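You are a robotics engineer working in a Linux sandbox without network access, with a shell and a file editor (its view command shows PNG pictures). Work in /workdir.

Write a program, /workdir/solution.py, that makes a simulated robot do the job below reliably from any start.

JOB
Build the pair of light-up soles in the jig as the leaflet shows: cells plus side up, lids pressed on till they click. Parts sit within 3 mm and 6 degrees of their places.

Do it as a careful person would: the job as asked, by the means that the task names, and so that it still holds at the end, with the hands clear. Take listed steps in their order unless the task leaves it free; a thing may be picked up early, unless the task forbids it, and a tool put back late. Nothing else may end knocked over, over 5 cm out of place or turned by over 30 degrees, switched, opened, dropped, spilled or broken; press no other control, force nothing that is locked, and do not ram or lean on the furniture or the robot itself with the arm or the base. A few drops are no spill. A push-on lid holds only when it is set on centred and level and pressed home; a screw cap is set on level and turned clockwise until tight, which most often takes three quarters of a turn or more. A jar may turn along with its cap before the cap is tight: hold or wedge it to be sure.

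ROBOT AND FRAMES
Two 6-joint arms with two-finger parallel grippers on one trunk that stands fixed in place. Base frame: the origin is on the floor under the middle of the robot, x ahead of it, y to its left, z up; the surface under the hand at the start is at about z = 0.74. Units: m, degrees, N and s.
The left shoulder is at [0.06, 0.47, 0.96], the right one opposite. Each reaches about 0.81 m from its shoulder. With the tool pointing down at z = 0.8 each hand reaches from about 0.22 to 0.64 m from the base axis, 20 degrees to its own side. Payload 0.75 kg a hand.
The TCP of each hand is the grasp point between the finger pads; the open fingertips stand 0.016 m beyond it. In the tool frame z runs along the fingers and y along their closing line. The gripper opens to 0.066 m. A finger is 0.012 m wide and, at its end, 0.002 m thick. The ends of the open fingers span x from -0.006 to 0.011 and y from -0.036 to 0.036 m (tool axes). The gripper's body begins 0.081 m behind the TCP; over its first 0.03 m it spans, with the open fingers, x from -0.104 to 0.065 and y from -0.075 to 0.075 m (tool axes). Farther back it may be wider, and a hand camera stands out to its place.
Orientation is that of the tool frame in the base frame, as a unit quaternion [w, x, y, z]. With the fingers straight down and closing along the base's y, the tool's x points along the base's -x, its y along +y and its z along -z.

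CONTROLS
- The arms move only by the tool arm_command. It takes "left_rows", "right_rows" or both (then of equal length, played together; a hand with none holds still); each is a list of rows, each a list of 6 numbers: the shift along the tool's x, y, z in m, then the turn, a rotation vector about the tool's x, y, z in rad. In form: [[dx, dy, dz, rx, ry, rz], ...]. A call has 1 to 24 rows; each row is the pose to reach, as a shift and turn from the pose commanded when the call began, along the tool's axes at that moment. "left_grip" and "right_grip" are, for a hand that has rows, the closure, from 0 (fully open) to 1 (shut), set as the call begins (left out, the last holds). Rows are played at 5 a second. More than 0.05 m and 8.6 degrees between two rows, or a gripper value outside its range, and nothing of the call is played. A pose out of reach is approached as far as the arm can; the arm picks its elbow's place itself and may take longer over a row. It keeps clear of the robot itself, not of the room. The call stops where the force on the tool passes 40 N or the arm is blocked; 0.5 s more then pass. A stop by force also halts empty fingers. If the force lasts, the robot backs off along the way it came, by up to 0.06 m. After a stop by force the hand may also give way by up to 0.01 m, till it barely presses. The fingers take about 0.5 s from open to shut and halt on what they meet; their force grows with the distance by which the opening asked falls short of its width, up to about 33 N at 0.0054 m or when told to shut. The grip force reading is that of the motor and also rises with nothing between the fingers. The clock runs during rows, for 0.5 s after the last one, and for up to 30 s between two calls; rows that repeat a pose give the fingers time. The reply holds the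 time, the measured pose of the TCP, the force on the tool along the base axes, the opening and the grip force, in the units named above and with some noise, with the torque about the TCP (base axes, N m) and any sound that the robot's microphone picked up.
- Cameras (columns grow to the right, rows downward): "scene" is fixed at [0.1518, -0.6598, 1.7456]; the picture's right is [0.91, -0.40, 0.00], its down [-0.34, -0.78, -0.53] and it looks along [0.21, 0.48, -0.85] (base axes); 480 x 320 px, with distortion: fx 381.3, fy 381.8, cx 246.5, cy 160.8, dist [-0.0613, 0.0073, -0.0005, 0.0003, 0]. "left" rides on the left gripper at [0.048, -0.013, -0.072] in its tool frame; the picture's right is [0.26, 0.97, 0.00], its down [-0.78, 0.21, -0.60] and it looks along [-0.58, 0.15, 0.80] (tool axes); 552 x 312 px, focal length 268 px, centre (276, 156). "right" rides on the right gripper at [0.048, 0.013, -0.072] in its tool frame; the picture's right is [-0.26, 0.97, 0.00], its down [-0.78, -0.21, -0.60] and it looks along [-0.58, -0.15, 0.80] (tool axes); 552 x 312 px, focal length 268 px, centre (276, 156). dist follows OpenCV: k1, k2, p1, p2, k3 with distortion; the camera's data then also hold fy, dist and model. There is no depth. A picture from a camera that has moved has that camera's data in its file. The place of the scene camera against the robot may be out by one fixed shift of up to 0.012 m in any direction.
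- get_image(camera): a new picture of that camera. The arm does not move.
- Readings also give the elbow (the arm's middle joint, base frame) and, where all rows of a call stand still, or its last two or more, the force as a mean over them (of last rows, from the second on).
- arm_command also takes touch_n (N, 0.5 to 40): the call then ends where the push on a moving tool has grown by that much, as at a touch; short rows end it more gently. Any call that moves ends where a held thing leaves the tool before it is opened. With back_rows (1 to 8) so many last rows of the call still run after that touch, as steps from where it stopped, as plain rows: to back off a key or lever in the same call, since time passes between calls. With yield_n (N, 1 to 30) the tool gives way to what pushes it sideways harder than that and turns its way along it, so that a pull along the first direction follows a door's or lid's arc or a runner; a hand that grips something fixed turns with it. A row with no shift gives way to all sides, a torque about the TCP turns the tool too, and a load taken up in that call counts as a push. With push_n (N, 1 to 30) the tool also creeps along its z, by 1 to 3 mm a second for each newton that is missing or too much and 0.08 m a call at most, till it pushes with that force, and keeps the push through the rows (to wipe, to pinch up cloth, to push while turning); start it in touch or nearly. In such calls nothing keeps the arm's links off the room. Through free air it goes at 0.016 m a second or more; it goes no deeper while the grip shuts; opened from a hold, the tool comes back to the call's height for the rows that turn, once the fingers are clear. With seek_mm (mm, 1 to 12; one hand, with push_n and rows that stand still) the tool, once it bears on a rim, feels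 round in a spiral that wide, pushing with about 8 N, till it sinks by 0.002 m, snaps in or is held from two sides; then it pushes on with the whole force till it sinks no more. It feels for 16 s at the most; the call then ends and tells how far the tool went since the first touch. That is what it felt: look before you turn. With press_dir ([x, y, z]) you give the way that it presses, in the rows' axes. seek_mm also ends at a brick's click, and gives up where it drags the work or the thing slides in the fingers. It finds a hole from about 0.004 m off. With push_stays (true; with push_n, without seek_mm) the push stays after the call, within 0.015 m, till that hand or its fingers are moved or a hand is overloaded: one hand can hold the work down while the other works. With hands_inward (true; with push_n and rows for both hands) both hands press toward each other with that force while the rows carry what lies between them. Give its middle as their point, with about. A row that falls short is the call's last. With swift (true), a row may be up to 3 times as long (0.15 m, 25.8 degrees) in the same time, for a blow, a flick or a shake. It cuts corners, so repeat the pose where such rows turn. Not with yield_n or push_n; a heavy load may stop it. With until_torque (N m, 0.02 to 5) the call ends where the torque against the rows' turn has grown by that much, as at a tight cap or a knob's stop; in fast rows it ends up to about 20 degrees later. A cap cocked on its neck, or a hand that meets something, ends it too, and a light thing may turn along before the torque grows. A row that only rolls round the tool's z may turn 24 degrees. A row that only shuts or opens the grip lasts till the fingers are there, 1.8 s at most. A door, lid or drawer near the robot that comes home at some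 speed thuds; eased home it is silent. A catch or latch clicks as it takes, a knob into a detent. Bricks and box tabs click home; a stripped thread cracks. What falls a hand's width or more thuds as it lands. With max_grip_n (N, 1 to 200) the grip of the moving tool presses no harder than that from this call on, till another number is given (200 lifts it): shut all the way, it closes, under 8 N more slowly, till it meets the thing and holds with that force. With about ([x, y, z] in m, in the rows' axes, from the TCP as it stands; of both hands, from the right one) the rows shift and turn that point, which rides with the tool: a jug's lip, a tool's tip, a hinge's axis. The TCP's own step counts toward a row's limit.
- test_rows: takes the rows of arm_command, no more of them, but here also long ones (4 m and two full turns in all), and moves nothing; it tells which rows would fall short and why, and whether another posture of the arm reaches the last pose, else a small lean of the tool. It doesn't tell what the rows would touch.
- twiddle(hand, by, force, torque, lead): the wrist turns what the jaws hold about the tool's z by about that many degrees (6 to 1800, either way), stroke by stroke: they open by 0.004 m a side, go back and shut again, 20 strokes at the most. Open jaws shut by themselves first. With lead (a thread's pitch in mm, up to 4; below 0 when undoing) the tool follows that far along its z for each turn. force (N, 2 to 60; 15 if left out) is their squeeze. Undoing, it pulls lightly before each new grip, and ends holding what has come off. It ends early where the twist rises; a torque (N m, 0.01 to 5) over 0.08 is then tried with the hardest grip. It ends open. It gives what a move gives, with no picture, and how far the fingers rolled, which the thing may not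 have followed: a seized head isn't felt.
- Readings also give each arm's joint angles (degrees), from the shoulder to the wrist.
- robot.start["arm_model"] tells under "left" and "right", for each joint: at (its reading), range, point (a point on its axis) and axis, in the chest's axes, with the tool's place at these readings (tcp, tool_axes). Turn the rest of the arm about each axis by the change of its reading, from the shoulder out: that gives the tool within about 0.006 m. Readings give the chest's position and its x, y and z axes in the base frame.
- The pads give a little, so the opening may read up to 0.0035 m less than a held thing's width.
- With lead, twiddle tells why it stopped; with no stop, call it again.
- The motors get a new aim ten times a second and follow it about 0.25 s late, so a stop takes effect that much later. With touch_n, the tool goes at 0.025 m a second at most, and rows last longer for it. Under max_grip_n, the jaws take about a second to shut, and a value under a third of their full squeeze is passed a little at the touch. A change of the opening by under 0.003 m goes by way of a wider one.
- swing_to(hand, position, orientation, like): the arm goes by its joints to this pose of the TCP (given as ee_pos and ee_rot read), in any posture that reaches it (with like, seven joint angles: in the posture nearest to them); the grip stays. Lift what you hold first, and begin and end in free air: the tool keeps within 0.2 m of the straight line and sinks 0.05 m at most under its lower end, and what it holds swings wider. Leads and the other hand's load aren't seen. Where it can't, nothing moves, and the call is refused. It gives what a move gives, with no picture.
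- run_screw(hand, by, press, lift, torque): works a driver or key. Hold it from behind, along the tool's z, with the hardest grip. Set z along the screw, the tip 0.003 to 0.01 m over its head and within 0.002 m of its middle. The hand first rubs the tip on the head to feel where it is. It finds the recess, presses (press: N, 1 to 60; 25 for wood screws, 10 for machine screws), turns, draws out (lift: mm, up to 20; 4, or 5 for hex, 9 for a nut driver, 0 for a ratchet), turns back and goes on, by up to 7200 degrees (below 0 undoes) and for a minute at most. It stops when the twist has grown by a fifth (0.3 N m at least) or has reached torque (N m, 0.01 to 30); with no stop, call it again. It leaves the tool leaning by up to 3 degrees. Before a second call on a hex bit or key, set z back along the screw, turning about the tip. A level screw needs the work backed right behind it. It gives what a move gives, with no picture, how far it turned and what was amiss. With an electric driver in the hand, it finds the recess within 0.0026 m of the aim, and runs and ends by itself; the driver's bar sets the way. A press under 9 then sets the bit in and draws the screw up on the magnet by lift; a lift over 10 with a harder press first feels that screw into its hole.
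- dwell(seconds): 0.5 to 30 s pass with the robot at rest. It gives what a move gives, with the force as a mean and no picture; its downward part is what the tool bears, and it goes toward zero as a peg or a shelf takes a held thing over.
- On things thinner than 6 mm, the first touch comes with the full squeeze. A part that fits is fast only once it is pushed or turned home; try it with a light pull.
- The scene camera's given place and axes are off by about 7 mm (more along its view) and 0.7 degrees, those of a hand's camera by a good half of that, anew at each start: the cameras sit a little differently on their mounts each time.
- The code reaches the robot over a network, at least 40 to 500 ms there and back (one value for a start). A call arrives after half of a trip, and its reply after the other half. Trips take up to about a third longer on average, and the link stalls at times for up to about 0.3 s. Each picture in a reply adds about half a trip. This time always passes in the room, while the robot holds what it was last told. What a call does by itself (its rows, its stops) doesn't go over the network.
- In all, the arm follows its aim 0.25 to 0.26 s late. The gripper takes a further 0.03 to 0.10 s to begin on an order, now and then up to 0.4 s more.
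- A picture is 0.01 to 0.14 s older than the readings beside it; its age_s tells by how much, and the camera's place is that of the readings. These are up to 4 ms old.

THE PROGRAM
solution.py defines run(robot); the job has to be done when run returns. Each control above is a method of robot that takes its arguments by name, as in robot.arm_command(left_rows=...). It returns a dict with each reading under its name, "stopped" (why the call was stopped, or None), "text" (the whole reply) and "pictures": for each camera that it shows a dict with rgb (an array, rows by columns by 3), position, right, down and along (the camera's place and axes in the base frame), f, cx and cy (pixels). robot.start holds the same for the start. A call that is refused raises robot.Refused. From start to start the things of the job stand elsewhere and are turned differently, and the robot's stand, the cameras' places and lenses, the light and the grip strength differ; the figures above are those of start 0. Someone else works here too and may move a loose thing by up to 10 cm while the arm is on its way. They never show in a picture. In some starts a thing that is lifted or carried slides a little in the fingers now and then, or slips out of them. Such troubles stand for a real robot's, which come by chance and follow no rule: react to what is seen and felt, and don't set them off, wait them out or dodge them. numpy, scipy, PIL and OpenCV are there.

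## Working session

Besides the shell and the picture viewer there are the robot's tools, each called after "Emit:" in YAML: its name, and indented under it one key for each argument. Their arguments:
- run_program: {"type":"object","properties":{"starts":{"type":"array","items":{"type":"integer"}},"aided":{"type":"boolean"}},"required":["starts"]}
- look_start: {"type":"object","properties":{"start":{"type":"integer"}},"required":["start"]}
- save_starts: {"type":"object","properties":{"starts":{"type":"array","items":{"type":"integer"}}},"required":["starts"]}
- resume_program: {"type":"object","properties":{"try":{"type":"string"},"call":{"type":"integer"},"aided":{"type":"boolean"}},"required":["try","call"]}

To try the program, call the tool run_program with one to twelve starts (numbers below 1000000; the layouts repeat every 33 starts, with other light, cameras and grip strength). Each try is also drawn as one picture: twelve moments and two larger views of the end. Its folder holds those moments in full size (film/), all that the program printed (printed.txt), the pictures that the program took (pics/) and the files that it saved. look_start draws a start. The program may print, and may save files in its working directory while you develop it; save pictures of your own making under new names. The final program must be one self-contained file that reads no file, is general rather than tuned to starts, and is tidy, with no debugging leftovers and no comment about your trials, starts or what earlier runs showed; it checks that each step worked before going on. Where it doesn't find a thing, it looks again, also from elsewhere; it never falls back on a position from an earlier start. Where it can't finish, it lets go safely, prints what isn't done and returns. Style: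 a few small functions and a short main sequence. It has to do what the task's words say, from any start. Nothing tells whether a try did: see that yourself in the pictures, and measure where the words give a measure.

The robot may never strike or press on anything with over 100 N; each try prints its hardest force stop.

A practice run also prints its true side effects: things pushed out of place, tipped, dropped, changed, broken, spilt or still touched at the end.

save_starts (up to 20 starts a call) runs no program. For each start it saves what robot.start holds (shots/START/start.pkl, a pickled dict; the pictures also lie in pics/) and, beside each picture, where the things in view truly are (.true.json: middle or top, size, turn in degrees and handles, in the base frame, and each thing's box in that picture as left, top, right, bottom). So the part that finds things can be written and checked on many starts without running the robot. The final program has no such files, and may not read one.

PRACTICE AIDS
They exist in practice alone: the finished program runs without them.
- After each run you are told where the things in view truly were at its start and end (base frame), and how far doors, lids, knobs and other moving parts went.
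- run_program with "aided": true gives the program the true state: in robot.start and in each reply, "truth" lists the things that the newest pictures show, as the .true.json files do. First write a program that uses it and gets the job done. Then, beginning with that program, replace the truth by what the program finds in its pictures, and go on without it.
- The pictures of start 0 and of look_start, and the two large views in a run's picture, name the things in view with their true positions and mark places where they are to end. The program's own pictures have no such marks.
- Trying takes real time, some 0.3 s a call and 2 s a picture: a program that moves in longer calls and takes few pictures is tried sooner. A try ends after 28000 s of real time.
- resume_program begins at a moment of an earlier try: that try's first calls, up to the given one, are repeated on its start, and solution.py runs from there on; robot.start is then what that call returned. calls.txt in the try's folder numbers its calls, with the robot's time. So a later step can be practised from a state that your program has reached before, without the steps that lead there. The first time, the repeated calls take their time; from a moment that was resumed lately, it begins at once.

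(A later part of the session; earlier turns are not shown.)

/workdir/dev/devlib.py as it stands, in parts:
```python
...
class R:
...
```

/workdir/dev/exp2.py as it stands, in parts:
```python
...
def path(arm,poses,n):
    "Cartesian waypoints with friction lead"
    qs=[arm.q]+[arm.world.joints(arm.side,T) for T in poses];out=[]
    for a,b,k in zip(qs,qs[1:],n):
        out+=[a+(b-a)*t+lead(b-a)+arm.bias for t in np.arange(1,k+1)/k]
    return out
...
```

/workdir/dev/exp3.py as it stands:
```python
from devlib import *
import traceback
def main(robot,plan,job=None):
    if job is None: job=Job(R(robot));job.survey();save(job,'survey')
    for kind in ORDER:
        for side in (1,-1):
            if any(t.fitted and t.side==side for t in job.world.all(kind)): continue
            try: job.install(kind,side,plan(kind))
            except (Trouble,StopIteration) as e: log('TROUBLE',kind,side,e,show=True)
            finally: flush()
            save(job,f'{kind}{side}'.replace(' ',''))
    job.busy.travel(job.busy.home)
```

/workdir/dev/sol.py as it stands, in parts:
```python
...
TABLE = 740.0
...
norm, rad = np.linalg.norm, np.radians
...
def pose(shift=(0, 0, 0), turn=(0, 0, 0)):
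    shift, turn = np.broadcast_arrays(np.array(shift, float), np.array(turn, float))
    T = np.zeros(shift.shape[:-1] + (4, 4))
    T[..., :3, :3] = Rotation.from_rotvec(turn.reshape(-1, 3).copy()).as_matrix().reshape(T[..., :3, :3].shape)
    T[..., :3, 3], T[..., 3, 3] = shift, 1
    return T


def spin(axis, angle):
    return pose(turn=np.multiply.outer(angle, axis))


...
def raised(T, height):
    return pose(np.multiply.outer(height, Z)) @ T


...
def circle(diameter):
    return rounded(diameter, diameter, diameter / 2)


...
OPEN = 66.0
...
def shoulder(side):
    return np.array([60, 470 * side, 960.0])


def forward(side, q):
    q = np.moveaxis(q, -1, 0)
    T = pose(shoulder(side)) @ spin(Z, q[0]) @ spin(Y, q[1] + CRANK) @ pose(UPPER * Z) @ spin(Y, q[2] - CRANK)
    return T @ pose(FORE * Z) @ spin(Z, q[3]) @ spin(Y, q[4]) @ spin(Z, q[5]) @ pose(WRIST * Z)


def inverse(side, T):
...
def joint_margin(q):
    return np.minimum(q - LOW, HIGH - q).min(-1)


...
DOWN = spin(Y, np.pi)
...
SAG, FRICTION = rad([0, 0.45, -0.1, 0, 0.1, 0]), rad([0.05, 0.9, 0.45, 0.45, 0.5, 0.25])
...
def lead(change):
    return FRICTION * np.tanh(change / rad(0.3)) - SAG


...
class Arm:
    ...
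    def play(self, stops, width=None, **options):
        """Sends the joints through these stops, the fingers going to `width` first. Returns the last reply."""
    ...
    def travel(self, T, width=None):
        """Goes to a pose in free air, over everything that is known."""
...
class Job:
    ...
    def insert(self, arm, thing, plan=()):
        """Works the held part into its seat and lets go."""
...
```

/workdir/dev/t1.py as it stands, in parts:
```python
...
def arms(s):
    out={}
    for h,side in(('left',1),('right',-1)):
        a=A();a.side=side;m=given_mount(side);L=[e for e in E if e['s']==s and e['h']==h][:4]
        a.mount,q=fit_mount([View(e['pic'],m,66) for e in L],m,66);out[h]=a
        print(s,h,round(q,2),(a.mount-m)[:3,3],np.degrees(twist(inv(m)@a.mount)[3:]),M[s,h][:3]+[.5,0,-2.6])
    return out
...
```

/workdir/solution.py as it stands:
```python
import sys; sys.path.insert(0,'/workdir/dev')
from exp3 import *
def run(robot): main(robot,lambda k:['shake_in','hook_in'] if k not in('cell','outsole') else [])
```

View /workdir/v/a.png

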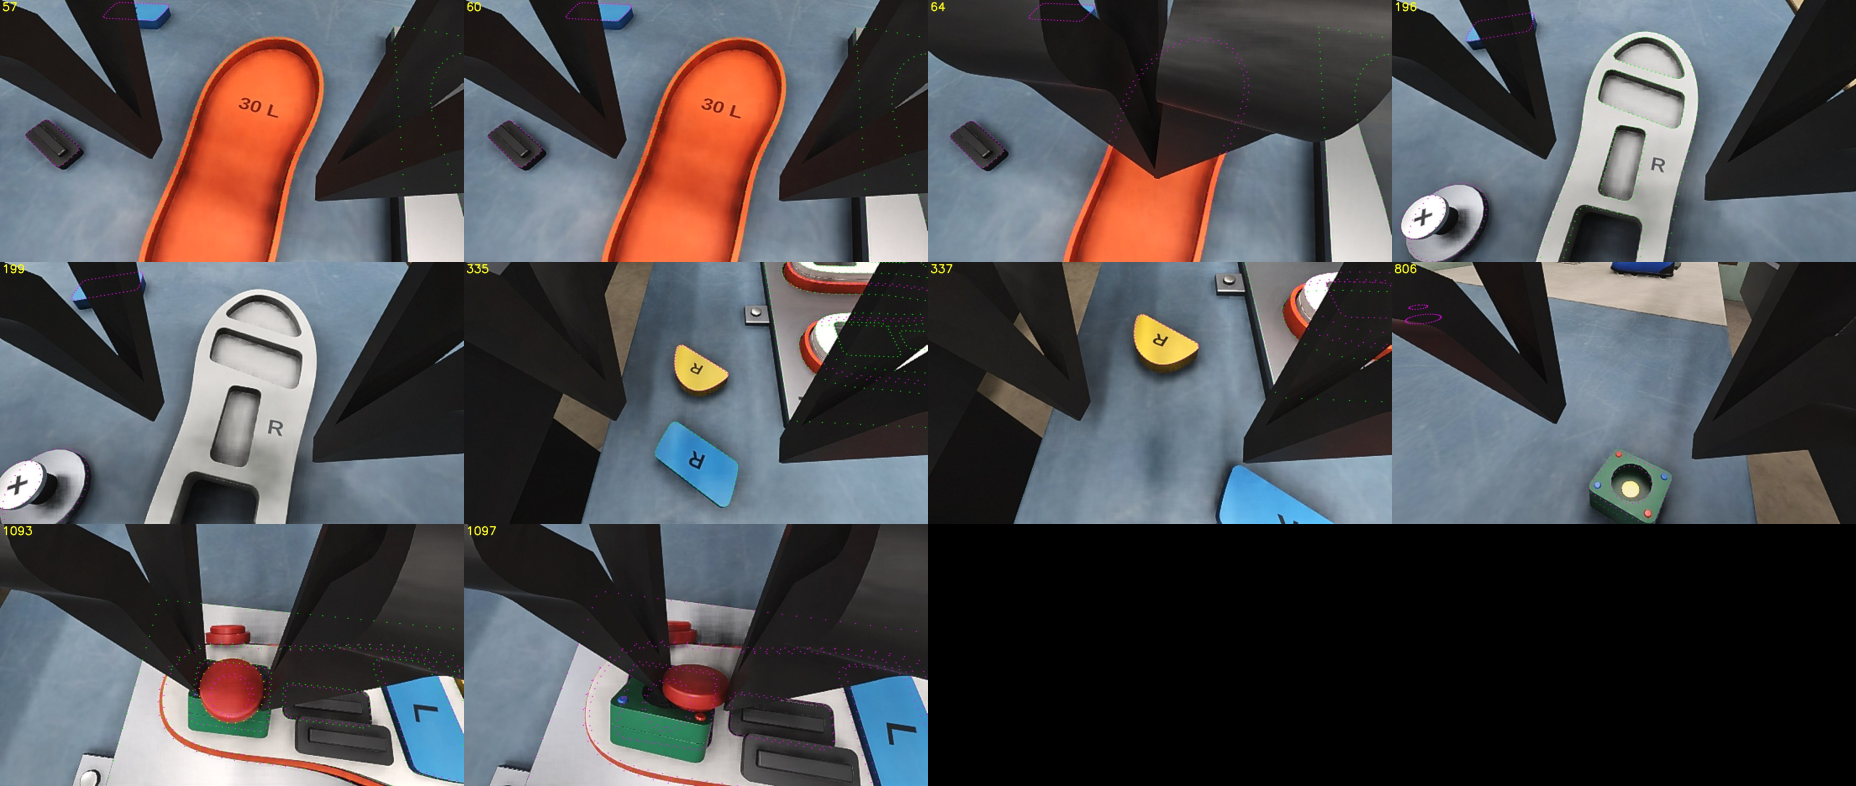

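```bash
cd /workdir && cat > dev/t8.py <<'E'
import sys,pickle,glob
sys.path.insert(0,'/workdir/dev')
from devlib import *
def load(f):
    o=[];h=open(f,'rb')
    try:
        while 1:o.append(pickle.load(h))
    except EOFError: return o
D=[(f,r) for f in sorted(glob.glob('runs/01[2-9]*/notes.pkl')) for r in load(f)]
print(len(D))
import itertools
for f,g in itertools.groupby(D,lambda d:d[0]):
  g=[r for _,r in g]
  for side in(1,-1):
    S=[r for r in g if r[2]==side and r[3]]
    if len(S)<8: continue
    ch=np.degrees([r[5] for r in S]);res=np.degrees([r[7]-r[6] for r in S]);e=np.degrees([r[7]-r[4] for r in S])
    print(f,side,len(S),'err sd',(100*e.std(0)).round())
    for j in range(6):
        p=ch[:,j]>0.6;m=ch[:,j]<-0.6
        print('  j',j,'+',p.sum(),'%.2f±%.2f'%(res[p,j].mean(),res[p,j].std()) if p.any() else '', ' -',m.sum(),'%.2f±%.2f'%(res[m,j].mean(),res[m,j].std()) if m.any() else '')
E
python3 dev/t8.py; grep -E "^\[(4[3-9]|5[0-9]|19[0-7]) " runs/016_start1/log.txt | grep -E "glide|travel" | cut -c1-100
```

```text
487
runs/016_start1/notes.pkl 1 140 err sd [13. 35. 39. 40. 45. 38.]
  j 0 + 9 -0.05±0.13  - 15 0.24±0.14
  j 1 + 110 -0.31±0.40  - 3 1.33±0.26
  j 2 + 89 -0.70±0.42  - 13 0.08±0.24
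  j 3 + 34 -0.58±0.41  - 26 -0.00±0.27
  j 4 + 13 -0.03±0.24  - 119 0.49±0.38
  j 5 + 31 -0.03±0.25  - 32 0.42±0.34
runs/016_start1/notes.pkl -1 11 err sd [ 8. 24. 42. 59. 51. 35.]
  j 0 + 0   - 0 
  j 1 + 11 -0.26±0.25  - 0 
  j 2 + 8 -0.44±0.35  - 1 0.10±0.00
  j 3 + 3 -0.34±0.12  - 1 0.44±0.00
  j 4 + 1 -0.01±0.00  - 10 0.43±0.41
  j 5 + 4 -0.13±0.27  - 1 0.18±0.00
runs/016_start12/notes.pkl 1 112 err sd [42. 37. 45. 32. 43. 30.]
  j 0 + 4 -1.00±0.95  - 11 0.11±0.56
  j 1 + 92 -0.36±0.45  - 3 0.53±0.89
  j 2 + 77 -0.64±0.43  - 7 -0.44±0.61
  j 3 + 19 -0.55±0.29  - 16 0.09±0.33
  j 4 + 6 0.30±0.49  - 101 0.43±0.33
  j 5 + 20 -0.32±0.38  - 25 0.24±0.37
runs/016_start12/notes.pkl -1 19 err sd [13. 35. 49. 44. 37. 41.]
  j 0 + 0   - 0 
  j 1 + 16 -0.13±0.30  - 0 
  j 2 + 11 -1.06±0.41  - 2 -0.02±0.02
  j 3 + 5 -0.46±0.30  - 1 0.22±0.00
  j 4 + 0   - 17 0.62±0.29
  j 5 + 3 -0.40±0.05  - 11 0.25±0.32
[44 82] travel right [ 320. -470.  930.] err [-1.8  3.3 -0.   1.1 -0.3 -0.1]
[45 83] travel left [382.3 322.2 822.2] err [ 0.1 -3.9  1.2 -0.9 -0.2  0.3]
[47 87] glide [382.3 322.2 790.2] err [-1.3 -1.6 -1.5 -0.5  0.1 -0.3]
[49 90] glide [382.3 322.2 762.1] err [ 1.8 -2.1  7.8  0.1 -0.5  0.7]
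[52 95] glide [382.4 322.2 762.1] err [ 1.  -2.7  8.4 -0.3 -0.3  1.6]
[55 101] glide [382.3 322.2 762.1] err [ 1.1 -2.3  8.5 -0.1 -0.4  1. ]
[58 106] glide [382.3 322.2 762.1] err [ 1.2 -2.7  8.6 -0.4 -0.4  0.9]
[190 334] travel left [653.4 563.1 827.3] err [-3.  -5.  -6.6 -1.4  1.   0. ]
[192 338] glide [652.9 563.6 795.2] err [-1.5 -4.4 -7.7 -0.8  0.6 -0.2]
[194 341] glide [653.  563.6 767.2] err [ 2.3  3.4  5.9  0.  -1.  -0.2]
[197 346] glide [652.9 563.7 767.2] err [-1.3  0.5 -4.2 -0.1  0.1  0.1]
```

```bash
cd /workdir && cat > dev/t9.py <<'E'
import sys,pickle,glob
sys.path.insert(0,'/workdir/dev')
from devlib import *
def load(f):
    o=[];h=open(f,'rb')
    try:
        while 1:o.append(pickle.load(h))
    except EOFError: return o
W,H=420,260
im=np.full((H*4,W*4,3),255,np.uint8)
def plot(r,c,x,y,col,name):
    o=im[r*H:(r+1)*H,c*W:(c+1)*W];lo,hi=x.min(),x.max()
    cv2.rectangle(o,(0,0),(W-1,H-1),(0,0,0))
    for v in(-1,0,1): cv2.line(o,(0,int(H/2-v*60)),(W,int(H/2-v*60)),(200,200,200))
    for a,b,k in zip(x,y,col): cv2.circle(o,(int(10+(a-lo)/(hi-lo)*(W-20)),int(H/2-b*60)),2,k,-1)
    cv2.putText(o,f'{name} {lo:.0f}..{hi:.0f}',(5,15),0,.5,(0,0,0))
S=[r for r in load('runs/016_start1/notes.pkl') if r[2]==1 and r[3]]
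ch=np.degrees([r[5] for r in S]);res=np.degrees([r[7]-r[6] for r in S]);q=np.degrees([r[7] for r in S])
T=forward(1,np.radians(q));reach=norm((T[:,:3,3]-shoulder(1))[:,:2],axis=1)
for r,j in enumerate((1,2,3,4)):
    col=[(0,0,255) if c>.6 else (255,0,0) if c<-.6 else (0,170,0) for c in ch[:,j]]
    plot(r,0,q[:,j],res[:,j],col,f'j{j} vs q');plot(r,1,ch[:,j].clip(-6,6),res[:,j],col,'vs change');plot(r,2,reach,res[:,j],col,'vs reach');plot(r,3,np.arange(len(S))*1.,res[:,j],col,'vs n')
cv2.imwrite('v/a.png',im)
E
python3 dev/t9.py
```

```text
(no output)
```

View /workdir/v/a.png

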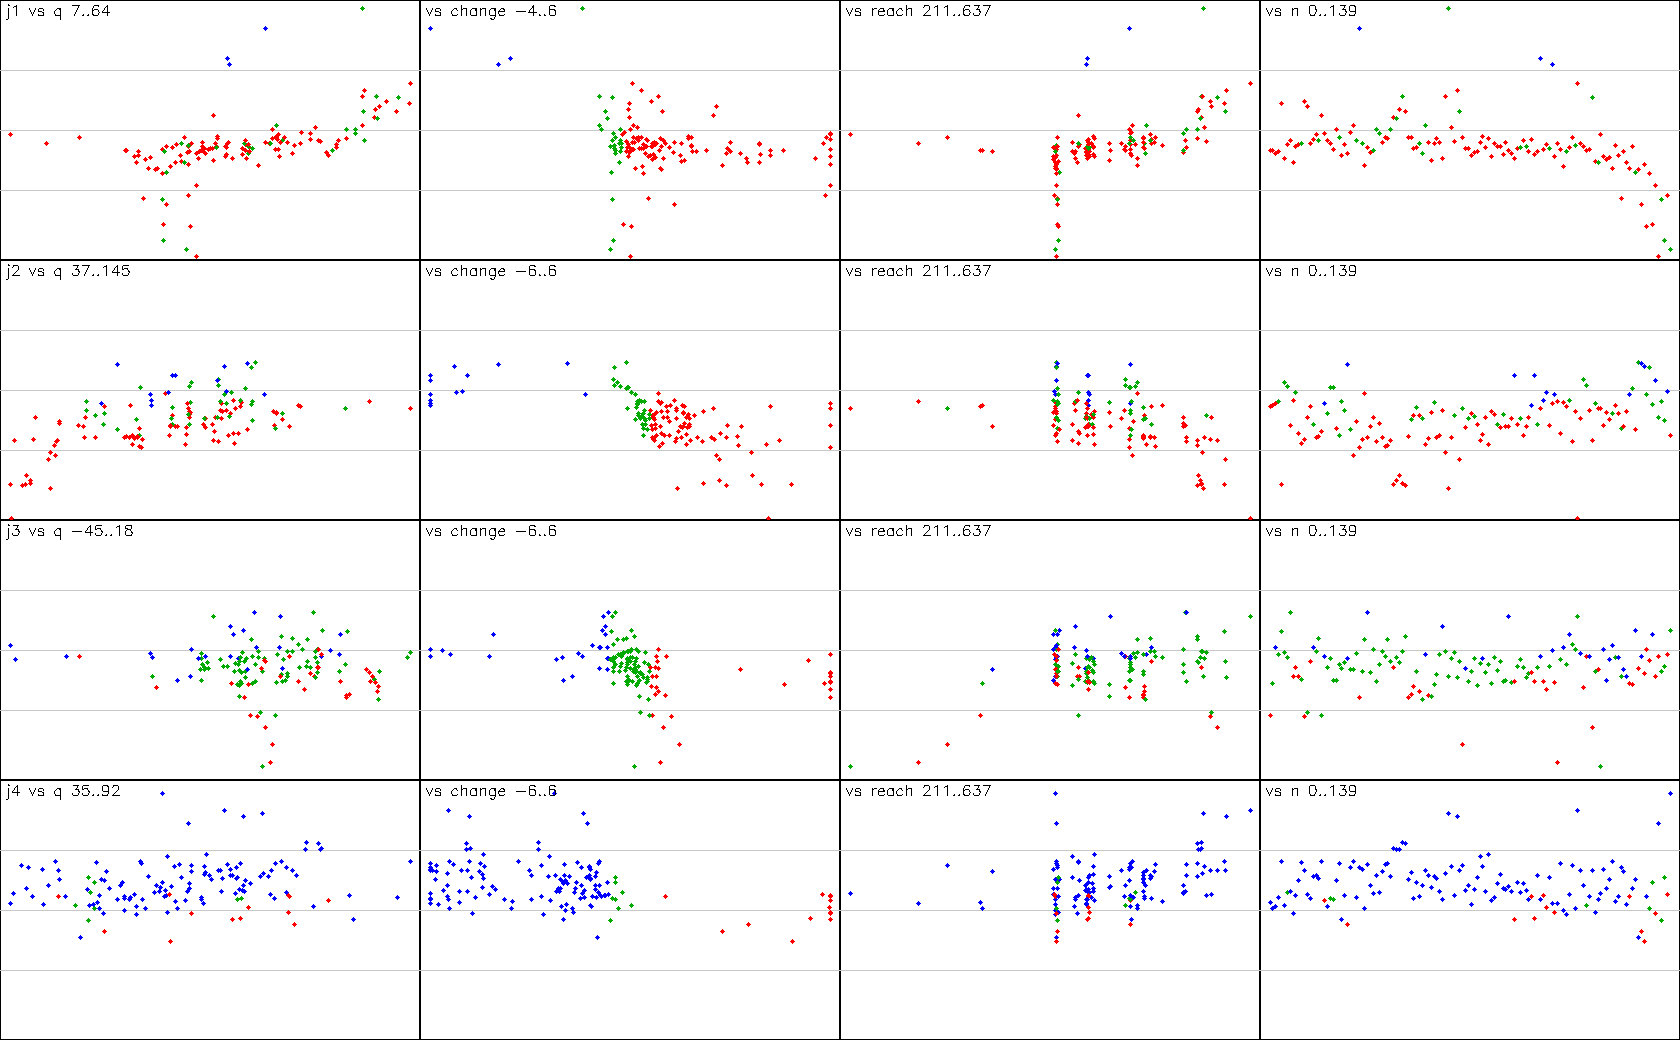

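```bash
cd /workdir && ls runs; ls runs/00[0-9]*/ | head -60 | tr '\n' ' '; ls dev; grep -l -i -E "dither|degauss|decay" runs/*/*.py dev/*.py 2>/dev/null
```

```text
003_start1
004_start0
005_start0
006_start0
006_start1
007_start0
007_start1
007_start14
007_start2
007_start22
007_start6
008_start12
008_start22
008_start6
008_start7
010_start0
010_start1
010_start3
011_start0
011_start6
012_start0
013_start0
014_start0
015_start1
015_start12
016_start1
016_start12
runs/003_start1/: pics  runs/004_start0/: calls.txt film film.png pics printed.txt solution.py  runs/005_start0/: calls.txt film film.png pics printed.txt solution.py  runs/006_start0/: calls.txt film film.png log.pkl pics printed.txt solution.py  runs/006_start1/: calls.txt film film.png log.pkl pics printed.txt solution.py  runs/007_start0/: calls.txt film film.png log.pkl pics printed.txt solution.py  runs/007_start1/: calls.txt film film.png log.pkl pics printed.txt solution.py  runs/007_start14/: calls.txt film film.png pics __pycache__
ba.py
ba2.py
cams.pkl
crops.py
ctrl.py
data.py
devlib.py
edge.py
err.pkl
err.py
err2.py
err3.py
exp1.py
exp2.py
exp3.py
fake.py
final.py
fing.pkl
fing.py
init_shapes.py
jigs.pkl
jigs.py
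lib0.py
mk.sh
mont.py
ov.py
rect.py
shapes.py
shapes0.pkl
show.py
sol.py
src
st1.pkl
st2.pkl
t1.py
t2.py
t3.py
t4.py
t5.py
t6.py
t7.py
t8.py
t9.py
top.py
truth.pkl
```

```bash
cd /workdir && cat runs/005_start0/solution.py | head -60; echo ------; cat runs/006_start0/solution.py | head -70
```

```text
import sys; sys.path.insert(0,'/workdir/dev')
from lib0 import *
def run(robot):
    L=Arm(robot,'left');R=Arm(robot,'right')
    T=robot.start['truth']
    L.go([0.35,0.35,1.0],ori(0,0))
    for y in (-0.2,-0.12,-0.04,0.04):
        R.go(*R.aim([0.66,y,0.80],0.15,10,25));robot.get_image(camera='right')
    R.go([0.4,-0.2,0.95],ori(0,0))
    for t in T:
        if t['centre'][1]<0:
            big=t['size'][1]>0.1
            R.go(*R.aim(t['centre'],0.24 if big else 0.135,0,-10 if big else -5,(0,-0.15)));robot.get_image(camera='right')
    R.go([0.35,-0.35,1.0],ori(0,0))
    for t in T:
        if t['centre'][1]>0:
            big=t['size'][1]>0.1
            L.go(*L.aim(t['centre'],0.24 if big else 0.135,0,-10 if big else -5,(0,-0.15)));robot.get_image(camera='left')
    for x in (0.35,0.42,0.5):
        L.go(*L.aim([x,0,0.75],0.24,-20,0,(0,-0.15)));robot.get_image(camera='left')
------
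import sys; sys.path.insert(0,'/workdir/dev')
from lib0 import *
import pickle
def run(robot):
    L=Arm(robot,'left');R=Arm(robot,'right')
    R.go([0.3,-0.4,1.0],ori(0,0))
    log=[]
    t0=time.time()
    for p,Rr in (([0.40,0.3,0.85],ori(0,0)),([0.5,0.0,0.83],ori(-40,25))):
        L.go(p,Rr)
        q0=ik('left',L.p,L.R)
        for j in range(6):
            q=q0.copy()
            for st in [0.3]*6+[-0.3]*10+[0.3]*4:
                q[j]+=np.radians(st)
                o=L.go(*fk('left',q),hold=1)
                log.append((j,q.copy(),ik('left',*meas(o,'left')),o['left_wrist_force'],o['left_wrist_torque'],o['left_joint angles']))
    print('real',time.time()-t0)
    pickle.dump(log,open('log.pkl','wb'))
```

```bash
cd /workdir && python3 -c "
import pickle,numpy as np
np.set_printoptions(linewidth=200,precision=2,suppress=True)
for r in ('006_start0','006_start1'):
  L=pickle.load(open(f'runs/{r}/log.pkl','rb'))
  for k in range(0,len(L),20):
    j=L[k][0]
    if j in(0,1,2,3,4): print(j,' '.join('%5.2f'%np.degrees(l[2][j]-L[k][1][j]+np.radians(.3)) for l in L[k:k+20]))
"
```

```text
0  0.18  0.69  0.74  1.08  1.41  1.73  1.72  1.56  1.22  0.93  0.57  0.30 -0.01 -0.32 -0.66 -0.99 -0.98 -0.68 -0.37  0.01
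1 -0.20 -0.15  0.40  0.35  1.05  1.23  1.23  1.26  1.28  1.27  1.15  0.72  0.56  0.15 -0.03 -0.69 -0.70 -0.69 -0.70 -0.52
2  0.16  0.14  0.63  0.64  1.05  1.25  1.24  1.26  1.19  1.02  0.67  0.37  0.13 -0.05 -0.51 -0.60 -0.73 -0.72 -0.70 -0.19
3 -0.77 -0.19 -0.26  0.25  0.32  0.64  0.64  0.51 -0.00 -0.00 -0.32 -0.32 -0.84 -1.42 -1.42 -1.74 -1.74 -1.74 -1.29 -1.29
4  0.19  0.19  0.44  0.77  1.05  1.58  1.69  1.45  1.45  0.95  0.45  0.32  0.33 -0.10 -0.36 -1.07 -1.09 -0.62 -0.39 -0.33
0  0.30  0.46  0.77  0.91  1.37  1.60  1.56  1.34  0.84  0.62  0.36  0.22 -0.15 -0.47 -0.75 -1.09 -1.08 -0.84 -0.39 -0.18
1  0.10  0.17  0.70  0.67  1.00  1.66  1.67  1.70  1.63  1.59  1.54  1.55  1.36  1.12  0.63  0.49  0.43  0.42  0.46  0.37
2 -0.44 -0.36  0.08  0.51  0.88  1.03  1.16  1.07  0.84  0.10  0.15 -0.13 -0.42 -1.25 -1.18 -1.57 -1.45 -1.04 -0.97 -0.71
3 -0.22  0.22  0.24  1.10  1.10  1.10  1.10  1.27  1.02  0.85  0.52  0.03 -0.22 -0.44 -0.82 -1.17 -1.15 -0.64 -0.63 -0.36
4  0.41  0.76  1.23  1.26  2.20  2.22  2.27  1.75  1.79  0.91  0.91  0.34  0.34 -0.22 -0.22 -0.79 -0.87 -0.90 -0.38  0.64
0  0.15  0.61  0.76  1.10  1.27  1.51  1.52  1.29  1.04  0.81  0.49  0.30 -0.04 -0.44 -0.90 -0.93 -0.92 -0.92 -0.38 -0.01
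1 -0.12  0.15  0.60  0.73  1.02  1.47  1.45  1.45  1.50  1.43  1.44  0.93  0.72  0.54  0.01 -0.18 -0.18 -0.14 -0.17 -0.19
2  0.09  0.32  0.42  0.73  1.16  1.65  1.64  1.19  1.08  0.63  0.52  0.17 -0.01 -0.35 -0.80 -0.97 -0.91 -0.83 -0.88 -0.09
3 -0.58 -0.39  0.13  0.38  0.58  1.09  1.09  0.90  0.06  0.06  0.06 -0.58 -0.58 -0.77 -1.54 -1.54 -1.54 -1.22 -0.90 -0.90
4  0.16  0.26  0.96  1.26  1.23  1.85  1.84  1.57  1.45  1.32  0.79  0.28  0.14 -0.07 -0.51 -0.93 -0.93 -0.34 -0.34 -0.18
0  0.15  0.49  0.86  0.92  1.43  1.59  1.55  1.33  1.04  0.66  0.33  0.17 -0.22 -0.39 -0.71 -0.91 -0.93 -0.77 -0.34 -0.16
1  0.29  0.71  0.83  1.30  1.46  1.62  1.76  1.73  1.86  1.75  1.78  1.81  1.61  1.42  1.26  0.66  0.61  0.54  0.56  0.56
2 -0.40 -0.16 -0.10  0.40  0.56  0.93  0.54  0.69 -0.05 -0.11 -0.66 -1.20 -1.27 -1.69 -1.97 -2.36 -1.56 -1.65 -1.18 -0.60
3  0.33  0.32  0.46  1.02  1.20  1.55  1.55  1.06  1.05  0.66  0.09  0.17 -0.49 -0.48 -0.55 -1.17 -1.17 -0.97 -0.52 -0.53
4  0.97  0.97  1.24  1.91  1.84  2.17  2.81  2.17  2.16  1.57  1.59  1.20  1.12  0.25  0.14 -0.28 -0.30 -0.03  0.29  0.64
```

```bash
cd /workdir && cat > dev/exp4.py <<'E'
from devlib import *
def main(robot):
    job=Job(R(robot));out=[]
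    for arm in sorted(job.arms.values(), key=lambda arm: -arm.side * arm.T[1, 3]): arm.travel(arm.home, OPEN)
    arm=job.arms[1];job.room.fixed[:]=TABLE
    F=rad([0.15,0.9,0.5,0.5,0.55,0.3])
    def path(goal,vmax=14,div=3.5,vmin=1.2):
        change=goal-arm.q;length=norm((forward(1,goal)-arm.T)[:3,3])+.1;left=[length]
        while left[-1]>0: left.append(max(0,left[-1]-np.clip(left[-1]/div,vmin,vmax)))
        return change,[goal-change*s/length for s in left[1:]]
    def s0(goal):
        c,p=path(goal);return [q+lead(c) for q in p+p[-1:]*2]
    def s1(goal):
        c,p=path(goal,10,3,1.5);p=p+p[-1:]*5;A=[1.5]*(len(p)-5)+[1.3,1.0,.7,.4,0]
        return [q-SAG+a*F*(-1)**(len(p)-k) for k,(q,a) in enumerate(zip(p,A))]
    def s2(goal):
        A=np.repeat(np.linspace(1.6,.4,8),2)*np.tile([1,1,-1,-1],4)
        return [goal-SAG]+[goal-SAG+a*F for a in A]+[goal-SAG]
    def s3(goal):
        c,p=path(goal,5,1,5);return [q+lead(c) for q in p+p[-1:]*2]
    def s4(goal):
        A=np.linspace(2.2,.3,16)*np.tile([1,-1],8)
        return [goal-SAG]+[goal-SAG+a*F for a in A]+[goal-SAG]
    for p,yaw,lean in (((400,300),0,6),((430,170),90,6),((520,120),-90,12),((480,20),0,18),((640,450),20,12),((300,0),-60,6)):
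        T=pose((*p,830))@spin(Z,rad(yaw))@spin(Y,-rad(lean))@DOWN
        if joint_margin(inverse(1,T))<.05: T=pose((*p,830))@spin(Z,np.arctan2(p[1]-470,p[0]-60))@spin(Y,-rad(lean+10))@DOWN
        for k,s in enumerate((s0,s1,s2,s3,s4)):
            arm.travel(raised(T,60))
            for h in (28,17,8,0):
                goal=inverse(1,raised(T,h));arm.play(s(goal));out.append((p,k,h,goal,arm.q))
    pickle.dump(out,open('out.pkl','wb'))
E
cat > solution.py <<'E'
import sys; sys.path.insert(0,'/workdir/dev')
from exp4 import *
def run(robot): main(robot)
E
```

```text
(no output)
```

Emit:
run_program:
  starts: [12,1]
  aided: true

```text
start 12: the program ran to its end; ended at 459 s after 154 calls; force stops 0; side effects: none; picture: runs/017_start12/film.png
truly, at the start (base frame, m): left outsole middle [0.532, 0.261, 0.747], turned 92.0 degrees; left midsole middle [0.459, -0.201, 0.749], turned -92.0 degrees; left ball cushion middle [0.676, 0.271, 0.744], turned -127.0 degrees; left toe cushion middle [0.291, -0.278, 0.744], turned 59.0 degrees; shank middle [0.289, 0.178, 0.744], turned -10.0 degrees; heel light middle [0.534, 0.566, 0.748], turned -163.0 degrees; coin cell middle [0.712, 0.398, 0.758], turned -110.0 degrees; right outsole middle [0.506, -0.098, 0.747], turned -91.0 degrees; right midsole middle [0.577, 0.408, 0.749], turned -91.0 degrees; right ball cushion middle [0.293, -0.127, 0.744], turned -129.0 degrees; right toe cushion middle [0.433, 0.414, 0.744], turned 31.0 degrees; shank middle [0.3, -0.022, 0.744], turned -79.0 degrees; heel light middle [0.494, -0.378, 0.748], turned -141.0 degrees; coin cell middle [0.575, -0.306, 0.758], turned -118.0 degrees; cell lid middle [0.399, 0.338, 0.745], turned 153.0 degrees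; cell lid middle [0.671, -0.212, 0.745], turned -32.0 degrees
truly, at the end (base frame, m): left outsole middle [0.532, 0.261, 0.747], turned 92.0 degrees; left midsole middle [0.459, -0.201, 0.749], turned -92.0 degrees; left ball cushion middle [0.676, 0.271, 0.744], turned -127.0 degrees; shank middle [0.289, 0.178, 0.744], turned -10.0 degrees; heel light middle [0.534, 0.566, 0.748], turned -163.0 degrees; coin cell middle [0.712, 0.398, 0.758], turned -110.0 degrees; right outsole middle [0.506, -0.098, 0.747], turned -91.0 degrees; right midsole middle [0.577, 0.408, 0.749], turned -91.0 degrees; right ball cushion middle [0.293, -0.127, 0.744], turned -129.0 degrees; right toe cushion middle [0.433, 0.414, 0.744], turned 31.0 degrees; shank middle [0.3, -0.022, 0.744], turned -79.0 degrees; heel light middle [0.494, -0.378, 0.748], turned -141.0 degrees; cell lid middle [0.399, 0.338, 0.745], turned 153.0 degrees; cell rest middle [0.575, -0.306, 0.748], turned -118.0 degrees

start 1: the program ran to its end; ended at 459 s after 154 calls; force stops 0; side effects: none; picture: runs/017_start1/film.png
truly, at the start (base frame, m): left outsole middle [0.41, 0.323, 0.747], turned -90.0 degrees; left midsole middle [0.463, -0.187, 0.749], turned -90.0 degrees; left ball cushion middle [0.511, 0.461, 0.744], turned -90.0 degrees; left toe cushion middle [0.257, -0.081, 0.744], turned -85.0 degrees; shank middle [0.372, 0.441, 0.744], turned 162.0 degrees; heel light middle [0.341, 0.502, 0.748], turned 100.0 degrees; coin cell middle [0.668, 0.472, 0.758], turned -70.0 degrees; right outsole middle [0.425, -0.049, 0.747], turned -93.0 degrees; right midsole middle [0.629, 0.57, 0.749], turned 77.0 degrees; right ball cushion middle [0.365, -0.311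, 0.744], turned -150.0 degrees; right toe cushion middle [0.256, 0.055, 0.744], turned 157.0 degrees; shank middle [0.53, -0.297, 0.744], turned -68.0 degrees; heel light middle [0.266, -0.141, 0.748], turned 79.0 degrees; coin cell middle [0.61, -0.288, 0.758], turned -85.0 degrees; cell lid middle [0.267, 0.484, 0.745], turned -72.0 degrees; cell lid middle [0.615, -0.209, 0.745], turned -169.0 degrees
truly, at the end (base frame, m): left outsole middle [0.41, 0.323, 0.747], turned -90.0 degrees; left midsole middle [0.463, -0.187, 0.749], turned -90.0 degrees; left ball cushion middle [0.511, 0.461, 0.744], turned -90.0 degrees; left toe cushion middle [0.257, -0.081, 0.744], turned -85.0 degrees; shank middle [0.372, 0.441, 0.744], turned 162.0 degrees; heel light middle [0.341, 0.502, 0.748], turned 100.0 degrees; coin cell middle [0.668, 0.472, 0.758], turned -70.0 degrees; right outsole middle [0.425, -0.049, 0.747], turned -93.0 degrees; right midsole middle [0.629, 0.57, 0.749], turned 77.0 degrees; right ball cushion middle [0.365, -0.311, 0.744], turned -150.0 degrees; shank middle [0.53, -0.297, 0.744], turned -68.0 degrees; heel light middle [0.266, -0.141, 0.748], turned 79.0 degrees; coin cell middle [0.61, -0.288, 0.758], turned -85.0 degrees; cell lid middle [0.267, 0.484, 0.745], turned -72.0 degrees; cell lid middle [0.615, -0.209, 0.745], turned -169.0 degrees; cell rest middle [0.61, -0.288, 0.748], turned -85.0 degrees
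```

```bash
cd /workdir; cat > dev/t10.py <<'E'
import sys,glob
sys.path.insert(0,'/workdir/dev')
from devlib import *
np.set_printoptions(precision=2)
for f in sorted(glob.glob(f'runs/{sys.argv[1]}_*/out.pkl')):
    O=pickle.load(open(f,'rb'));print(f)
    for k in sorted({o[1] for o in O}):
        S=[o for o in O if o[1]==k];g=np.array([o[3] for o in S]).reshape(-1,4,6);q=np.array([o[4] for o in S]).reshape(-1,4,6)
        e=q-g;d=np.diff(e,axis=1);c=(forward(1,q)-forward(1,g))[...,:3,3];dc=np.diff(c,axis=1)
        print(k,'abs rms',np.sqrt((c**2).mean((0,1))),'step rms',np.sqrt((dc**2).mean((0,1))),'joint step',np.degrees(np.sqrt((d**2).mean((0,1)))),'mean',np.degrees(e.mean((0,1))))
E
python3 dev/t10.py 017
```

```text
runs/017_start1/out.pkl
0 abs rms [0.58 0.92 2.61] step rms [1.04 0.78 3.26] joint step [0.04 0.35 0.4  0.22 0.35 0.25] mean [ 0.01  0.2  -0.11 -0.18 -0.07  0.16]
1 abs rms [0.81 1.28 3.02] step rms [0.84 1.11 2.3 ] joint step [0.07 0.27 0.33 0.13 0.27 0.17] mean [ 0.07 -0.19 -0.14 -0.37  0.22  0.23]
2 abs rms [0.91 1.48 2.37] step rms [1.24 1.29 3.35] joint step [0.15 0.25 0.38 0.17 0.31 0.26] mean [ 0.05  0.17 -0.29 -0.37  0.14  0.19]
3 abs rms [0.8  0.99 2.04] step rms [0.71 0.79 3.24] joint step [0.04 0.33 0.49 0.11 0.4  0.22] mean [ 0.04  0.19 -0.29 -0.17  0.08  0.21]
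4 abs rms [1.12 1.78 3.41] step rms [1.23 1.02 3.51] joint step [0.08 0.29 0.34 0.12 0.32 0.17] mean [ 0.05  0.22 -0.25 -0.37  0.15  0.22]
runs/017_start12/out.pkl
0 abs rms [1.06 0.99 2.78] step rms [1.03 0.94 4.  ] joint step [0.04 0.32 0.24 0.31 0.23 0.21] mean [ 0.08  0.11 -0.01 -0.24 -0.16  0.18]
1 abs rms [1.4  1.23 3.26] step rms [1.6  1.13 3.11] joint step [0.15 0.26 0.41 0.2  0.33 0.32] mean [ 0.1  -0.17 -0.09 -0.35  0.3   0.21]
2 abs rms [1.09 1.39 2.91] step rms [1.35 1.42 3.45] joint step [0.09 0.26 0.52 0.2  0.35 0.26] mean [ 0.08  0.07 -0.07 -0.4   0.04  0.13]
3 abs rms [0.84 0.89 2.1 ] step rms [0.89 0.78 3.05] joint step [0.04 0.27 0.35 0.2  0.31 0.28] mean [ 0.03  0.13 -0.07 -0.16 -0.03  0.11]
4 abs rms [1.28 1.18 3.29] step rms [1.   0.99 2.15] joint step [0.09 0.25 0.34 0.2  0.23 0.33] mean [ 0.09  0.04 -0.03 -0.38  0.1   0.21]
```

```bash
cd /workdir && cat > dev/t11.py <<'E'
import sys,glob
sys.path.insert(0,'/workdir/dev')
from devlib import *
np.set_printoptions(precision=2)
for f in sorted(glob.glob(f'runs/017_*/out.pkl')):
    O=pickle.load(open(f,'rb'));print(f)
    g=np.array([o[3] for o in O]).reshape(6,5,4,6);q=np.array([o[4] for o in O]).reshape(6,5,4,6)
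    e=np.degrees(q-g);c=(forward(1,q)-forward(1,g))[...,:3,3]
    for p in range(6 if '12' in f else 2):
        print(p,np.degrees(g[p,0,0]).round())
        for k in range(5): print('   ',k,' | '.join(' '.join('%5.2f'%x for x in e[p,k,:,j]) for j in(1,2,4)),' z',' '.join('%4.1f'%x for x in c[p,k,:,2]))
E
python3 dev/t11.py
```

```text
runs/017_start1/out.pkl
0 [-28.  13. 115.   4.  47. -31.]
    0  0.08 -0.14 -0.03  0.23 |  0.12  0.41  0.07  0.07 | -0.35 -0.67 -0.55 -0.29  z -1.0 -0.7  0.0 -1.8
    1 -0.38 -0.62 -0.39 -0.12 |  0.15 -0.10  0.28 -0.03 | -0.12  0.16 -0.24 -0.01  z  1.8  4.4  1.4  0.8
    2 -0.22 -0.20 -0.06 -0.18 |  0.12  0.20 -0.30 -0.07 | -0.15 -0.26  0.12 -0.13  z  0.9  0.4  1.6  1.4
    3  0.07  0.06  0.02 -0.12 |  0.17  0.04  0.03  0.03 | -0.48 -0.34 -0.29 -0.26  z -1.1 -0.5 -0.2  0.7
    4 -0.18 -0.39 -0.31 -0.54 | -0.30 -0.03  0.11  0.04 |  0.07  0.13  0.00  0.15  z  2.4  2.6  1.5  3.3
1 [ -41.   33.   80.    5.   70. -133.]
    0  0.11  0.08 -0.00 -0.02 | -0.11 -0.03 -0.11  0.12 | -0.09 -0.17 -0.11 -0.33  z -0.5 -0.6  0.5 -0.5
    1 -0.30 -0.46 -0.18 -0.31 | -0.39  0.26 -0.12 -0.50 |  0.35  0.09  0.07  0.23  z  4.3  2.6  2.0  4.8
    2 -0.04  0.17 -0.13  0.07 | -0.06 -0.15 -0.03 -0.14 | -0.24  0.11  0.17 -0.16  z  0.5 -0.8  1.2 -0.1
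    3  0.38  0.32  0.29 -0.06 | -0.69 -0.48 -0.72  0.44 |  0.42  0.26  0.54 -0.59  z  0.1 -0.5  0.9 -1.6
    4 -0.09 -0.14  0.03  0.14 | -0.39 -0.05 -0.19  0.07 |  0.13  0.08 -0.06  0.25  z  2.5  1.3  0.5 -1.5
runs/017_start12/out.pkl
0 [-28.  13. 115.   4.  47. -31.]
    0 -0.15 -0.21  0.00  0.00 |  0.43  0.22  0.07  0.07 | -0.59 -0.41 -0.47 -0.53  z -0.8  0.5 -0.2 -0.2
    1 -0.67 -0.49 -0.36 -0.31 |  0.75  0.06  0.20 -0.30 | -0.28  0.01  0.12  0.03  z  1.1  2.9  1.4  3.2
    2 -0.16 -0.30 -0.11 -0.48 | -0.18  0.16  0.25  0.04 | -0.07 -0.21 -0.44 -0.04  z  1.8  1.3 -0.3  2.9
    3  0.14 -0.11 -0.04 -0.08 | -0.02  0.08 -0.09  0.05 | -0.26 -0.11 -0.01 -0.12  z -0.8  0.4  0.6  0.3
    4 -0.49 -0.26 -0.49 -0.41 |  0.05 -0.11  0.17 -0.01 | -0.07 -0.01  0.06  0.07  z  3.0  2.1  2.4  2.7
1 [ -41.   33.   80.    5.   70. -133.]
    0  0.16  0.12  0.01  0.04 | -0.14 -0.19 -0.12 -0.11 | -0.01 -0.04 -0.01 -0.04  z -0.7 -0.2  0.4  0.1
    1 -0.45 -0.40 -0.39 -0.51 | -0.08 -0.05  0.08  0.25 |  0.42  0.23  0.07  0.03  z  4.1  3.6  2.8  3.1
    2  0.06 -0.05  0.10  0.07 | -0.28 -0.02 -0.17  0.02 |  0.22  0.19 -0.16  0.17  z  0.7  0.5 -0.2 -0.7
    3  0.16  0.20  0.03  0.11 | -0.25 -0.18 -0.03 -0.17 |  0.08 -0.02  0.01  0.19  z -0.2 -0.9 -0.1 -0.1
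    4 -0.41 -0.24 -0.28 -0.26 | -0.14  0.19 -0.00  0.03 |  0.09 -0.06  0.17 -0.22  z  4.0  1.1  2.3  1.9
2 [-34.  47.  55. -11.  71.  59.]
    0  0.42 -0.09  0.11  0.05 |  0.60  0.10  0.19  0.03 | -0.70 -0.28 -0.19 -0.32  z -7.3  0.7 -2.1 -0.5
    1  0.37  0.17  0.03 -0.10 | -0.53 -0.06 -0.62 -0.69 |  0.59  0.26  0.45  0.70  z -0.9 -1.4  3.2  4.6
    2  0.27  0.10  0.12  0.10 | -0.39  0.24 -0.69  0.05 |  0.29  0.16  0.48 -0.10  z -0.5 -2.3  2.5 -1.1
    3  0.36  0.15  0.16  0.05 | -0.44  0.09 -0.14  0.22 |  0.40 -0.19 -0.07 -0.13  z -1.1 -1.8 -0.6 -1.6
    4  0.28  0.08  0.15  0.25 | -0.52 -0.29  0.36 -0.19 |  0.62  0.42  0.29  0.35  z -0.1  0.9 -3.4 -1.5
3 [-51.  54.  44.  15.  72. -55.]
    0  0.45 -0.03  0.20  0.15 | -0.04 -0.57 -0.31 -0.26 | -0.10  0.38  0.10 -0.04  z -4.7  3.6 -0.5 -0.2
    1  0.75  0.15 -0.23 -0.44 | -0.17 -0.83 -0.44  0.14 |  0.31  0.62  0.83  0.33  z -7.4  2.6  4.4  3.5
    2  0.29 -0.20  0.05  0.59 |  0.12 -0.58 -0.11 -0.57 | -0.07  0.42 -0.03  0.31  z -3.9  5.1  0.0 -3.4
    3  0.13  0.19 -0.01  0.36 |  0.42 -0.16 -0.30 -0.33 | -0.39  0.06  0.25  0.15  z -3.4 -1.3  1.5 -1.7
    4 -0.12  0.29  0.47  0.20 |  0.52  0.23  0.13 -0.01 | -0.29  0.10  0.09  0.24  z -1.7 -4.7 -5.9 -2.5
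4 [ -4.  44.  61.   5.  64. -26.]
    0  0.62 -0.05  0.58  0.07 |  0.30  0.09 -0.16 -0.30 | -0.36 -0.21  0.08  0.11  z -7.9 -0.0 -5.2  0.7
    1 -0.10  0.09  0.45 -0.13 |  0.02 -0.32 -0.18  0.40 |  0.32  0.37  0.67  0.02  z  0.4  0.4 -4.2 -1.1
    2  0.33  0.26  0.50  0.77 | -0.11 -0.12  0.20 -0.12 | -0.06 -0.03  0.03  0.16  z -3.0 -2.2 -6.4 -7.5
    3  0.75 -0.06  0.34  0.29 | -0.33 -0.42  0.32 -0.04 |  0.05  0.33 -0.32  0.09  z -5.9  2.6 -5.2 -2.9
    4  0.84  0.31  0.72  0.54 | -0.31  0.31 -0.25 -0.58 |  0.07 -0.21  0.19  0.38  z -7.0 -4.9 -6.3 -2.7
5 [-63.  37.  74.   0.  63.  -3.]
    0 -0.00  0.01 -0.02  0.21 |  0.06  0.09  0.09 -0.34 |  0.04 -0.22 -0.19  0.26  z -0.3 -0.5 -0.2 -0.3
    1 -0.45 -0.28 -0.27 -0.43 |  0.25 -0.21  0.08 -0.01 |  0.05  0.50  0.01  0.49  z  2.8  3.5  2.1  3.9
    2  0.20 -0.24 -0.23 -0.29 | -0.18  0.56 -0.23  0.50 | -0.05 -0.21  0.31 -0.30  z -0.9 -0.6  3.2  0.2
    3  0.09 -0.13  0.07 -0.04 | -0.05  0.30 -0.23  0.12 |  0.03 -0.42 -0.09 -0.27  z -0.6 -0.2  0.6 -0.2
    4 -0.19  0.01  0.17 -0.11 | -0.04 -0.29 -0.14  0.09 | -0.01  0.26  0.14 -0.23  z  2.0  1.3 -0.9  0.6
```

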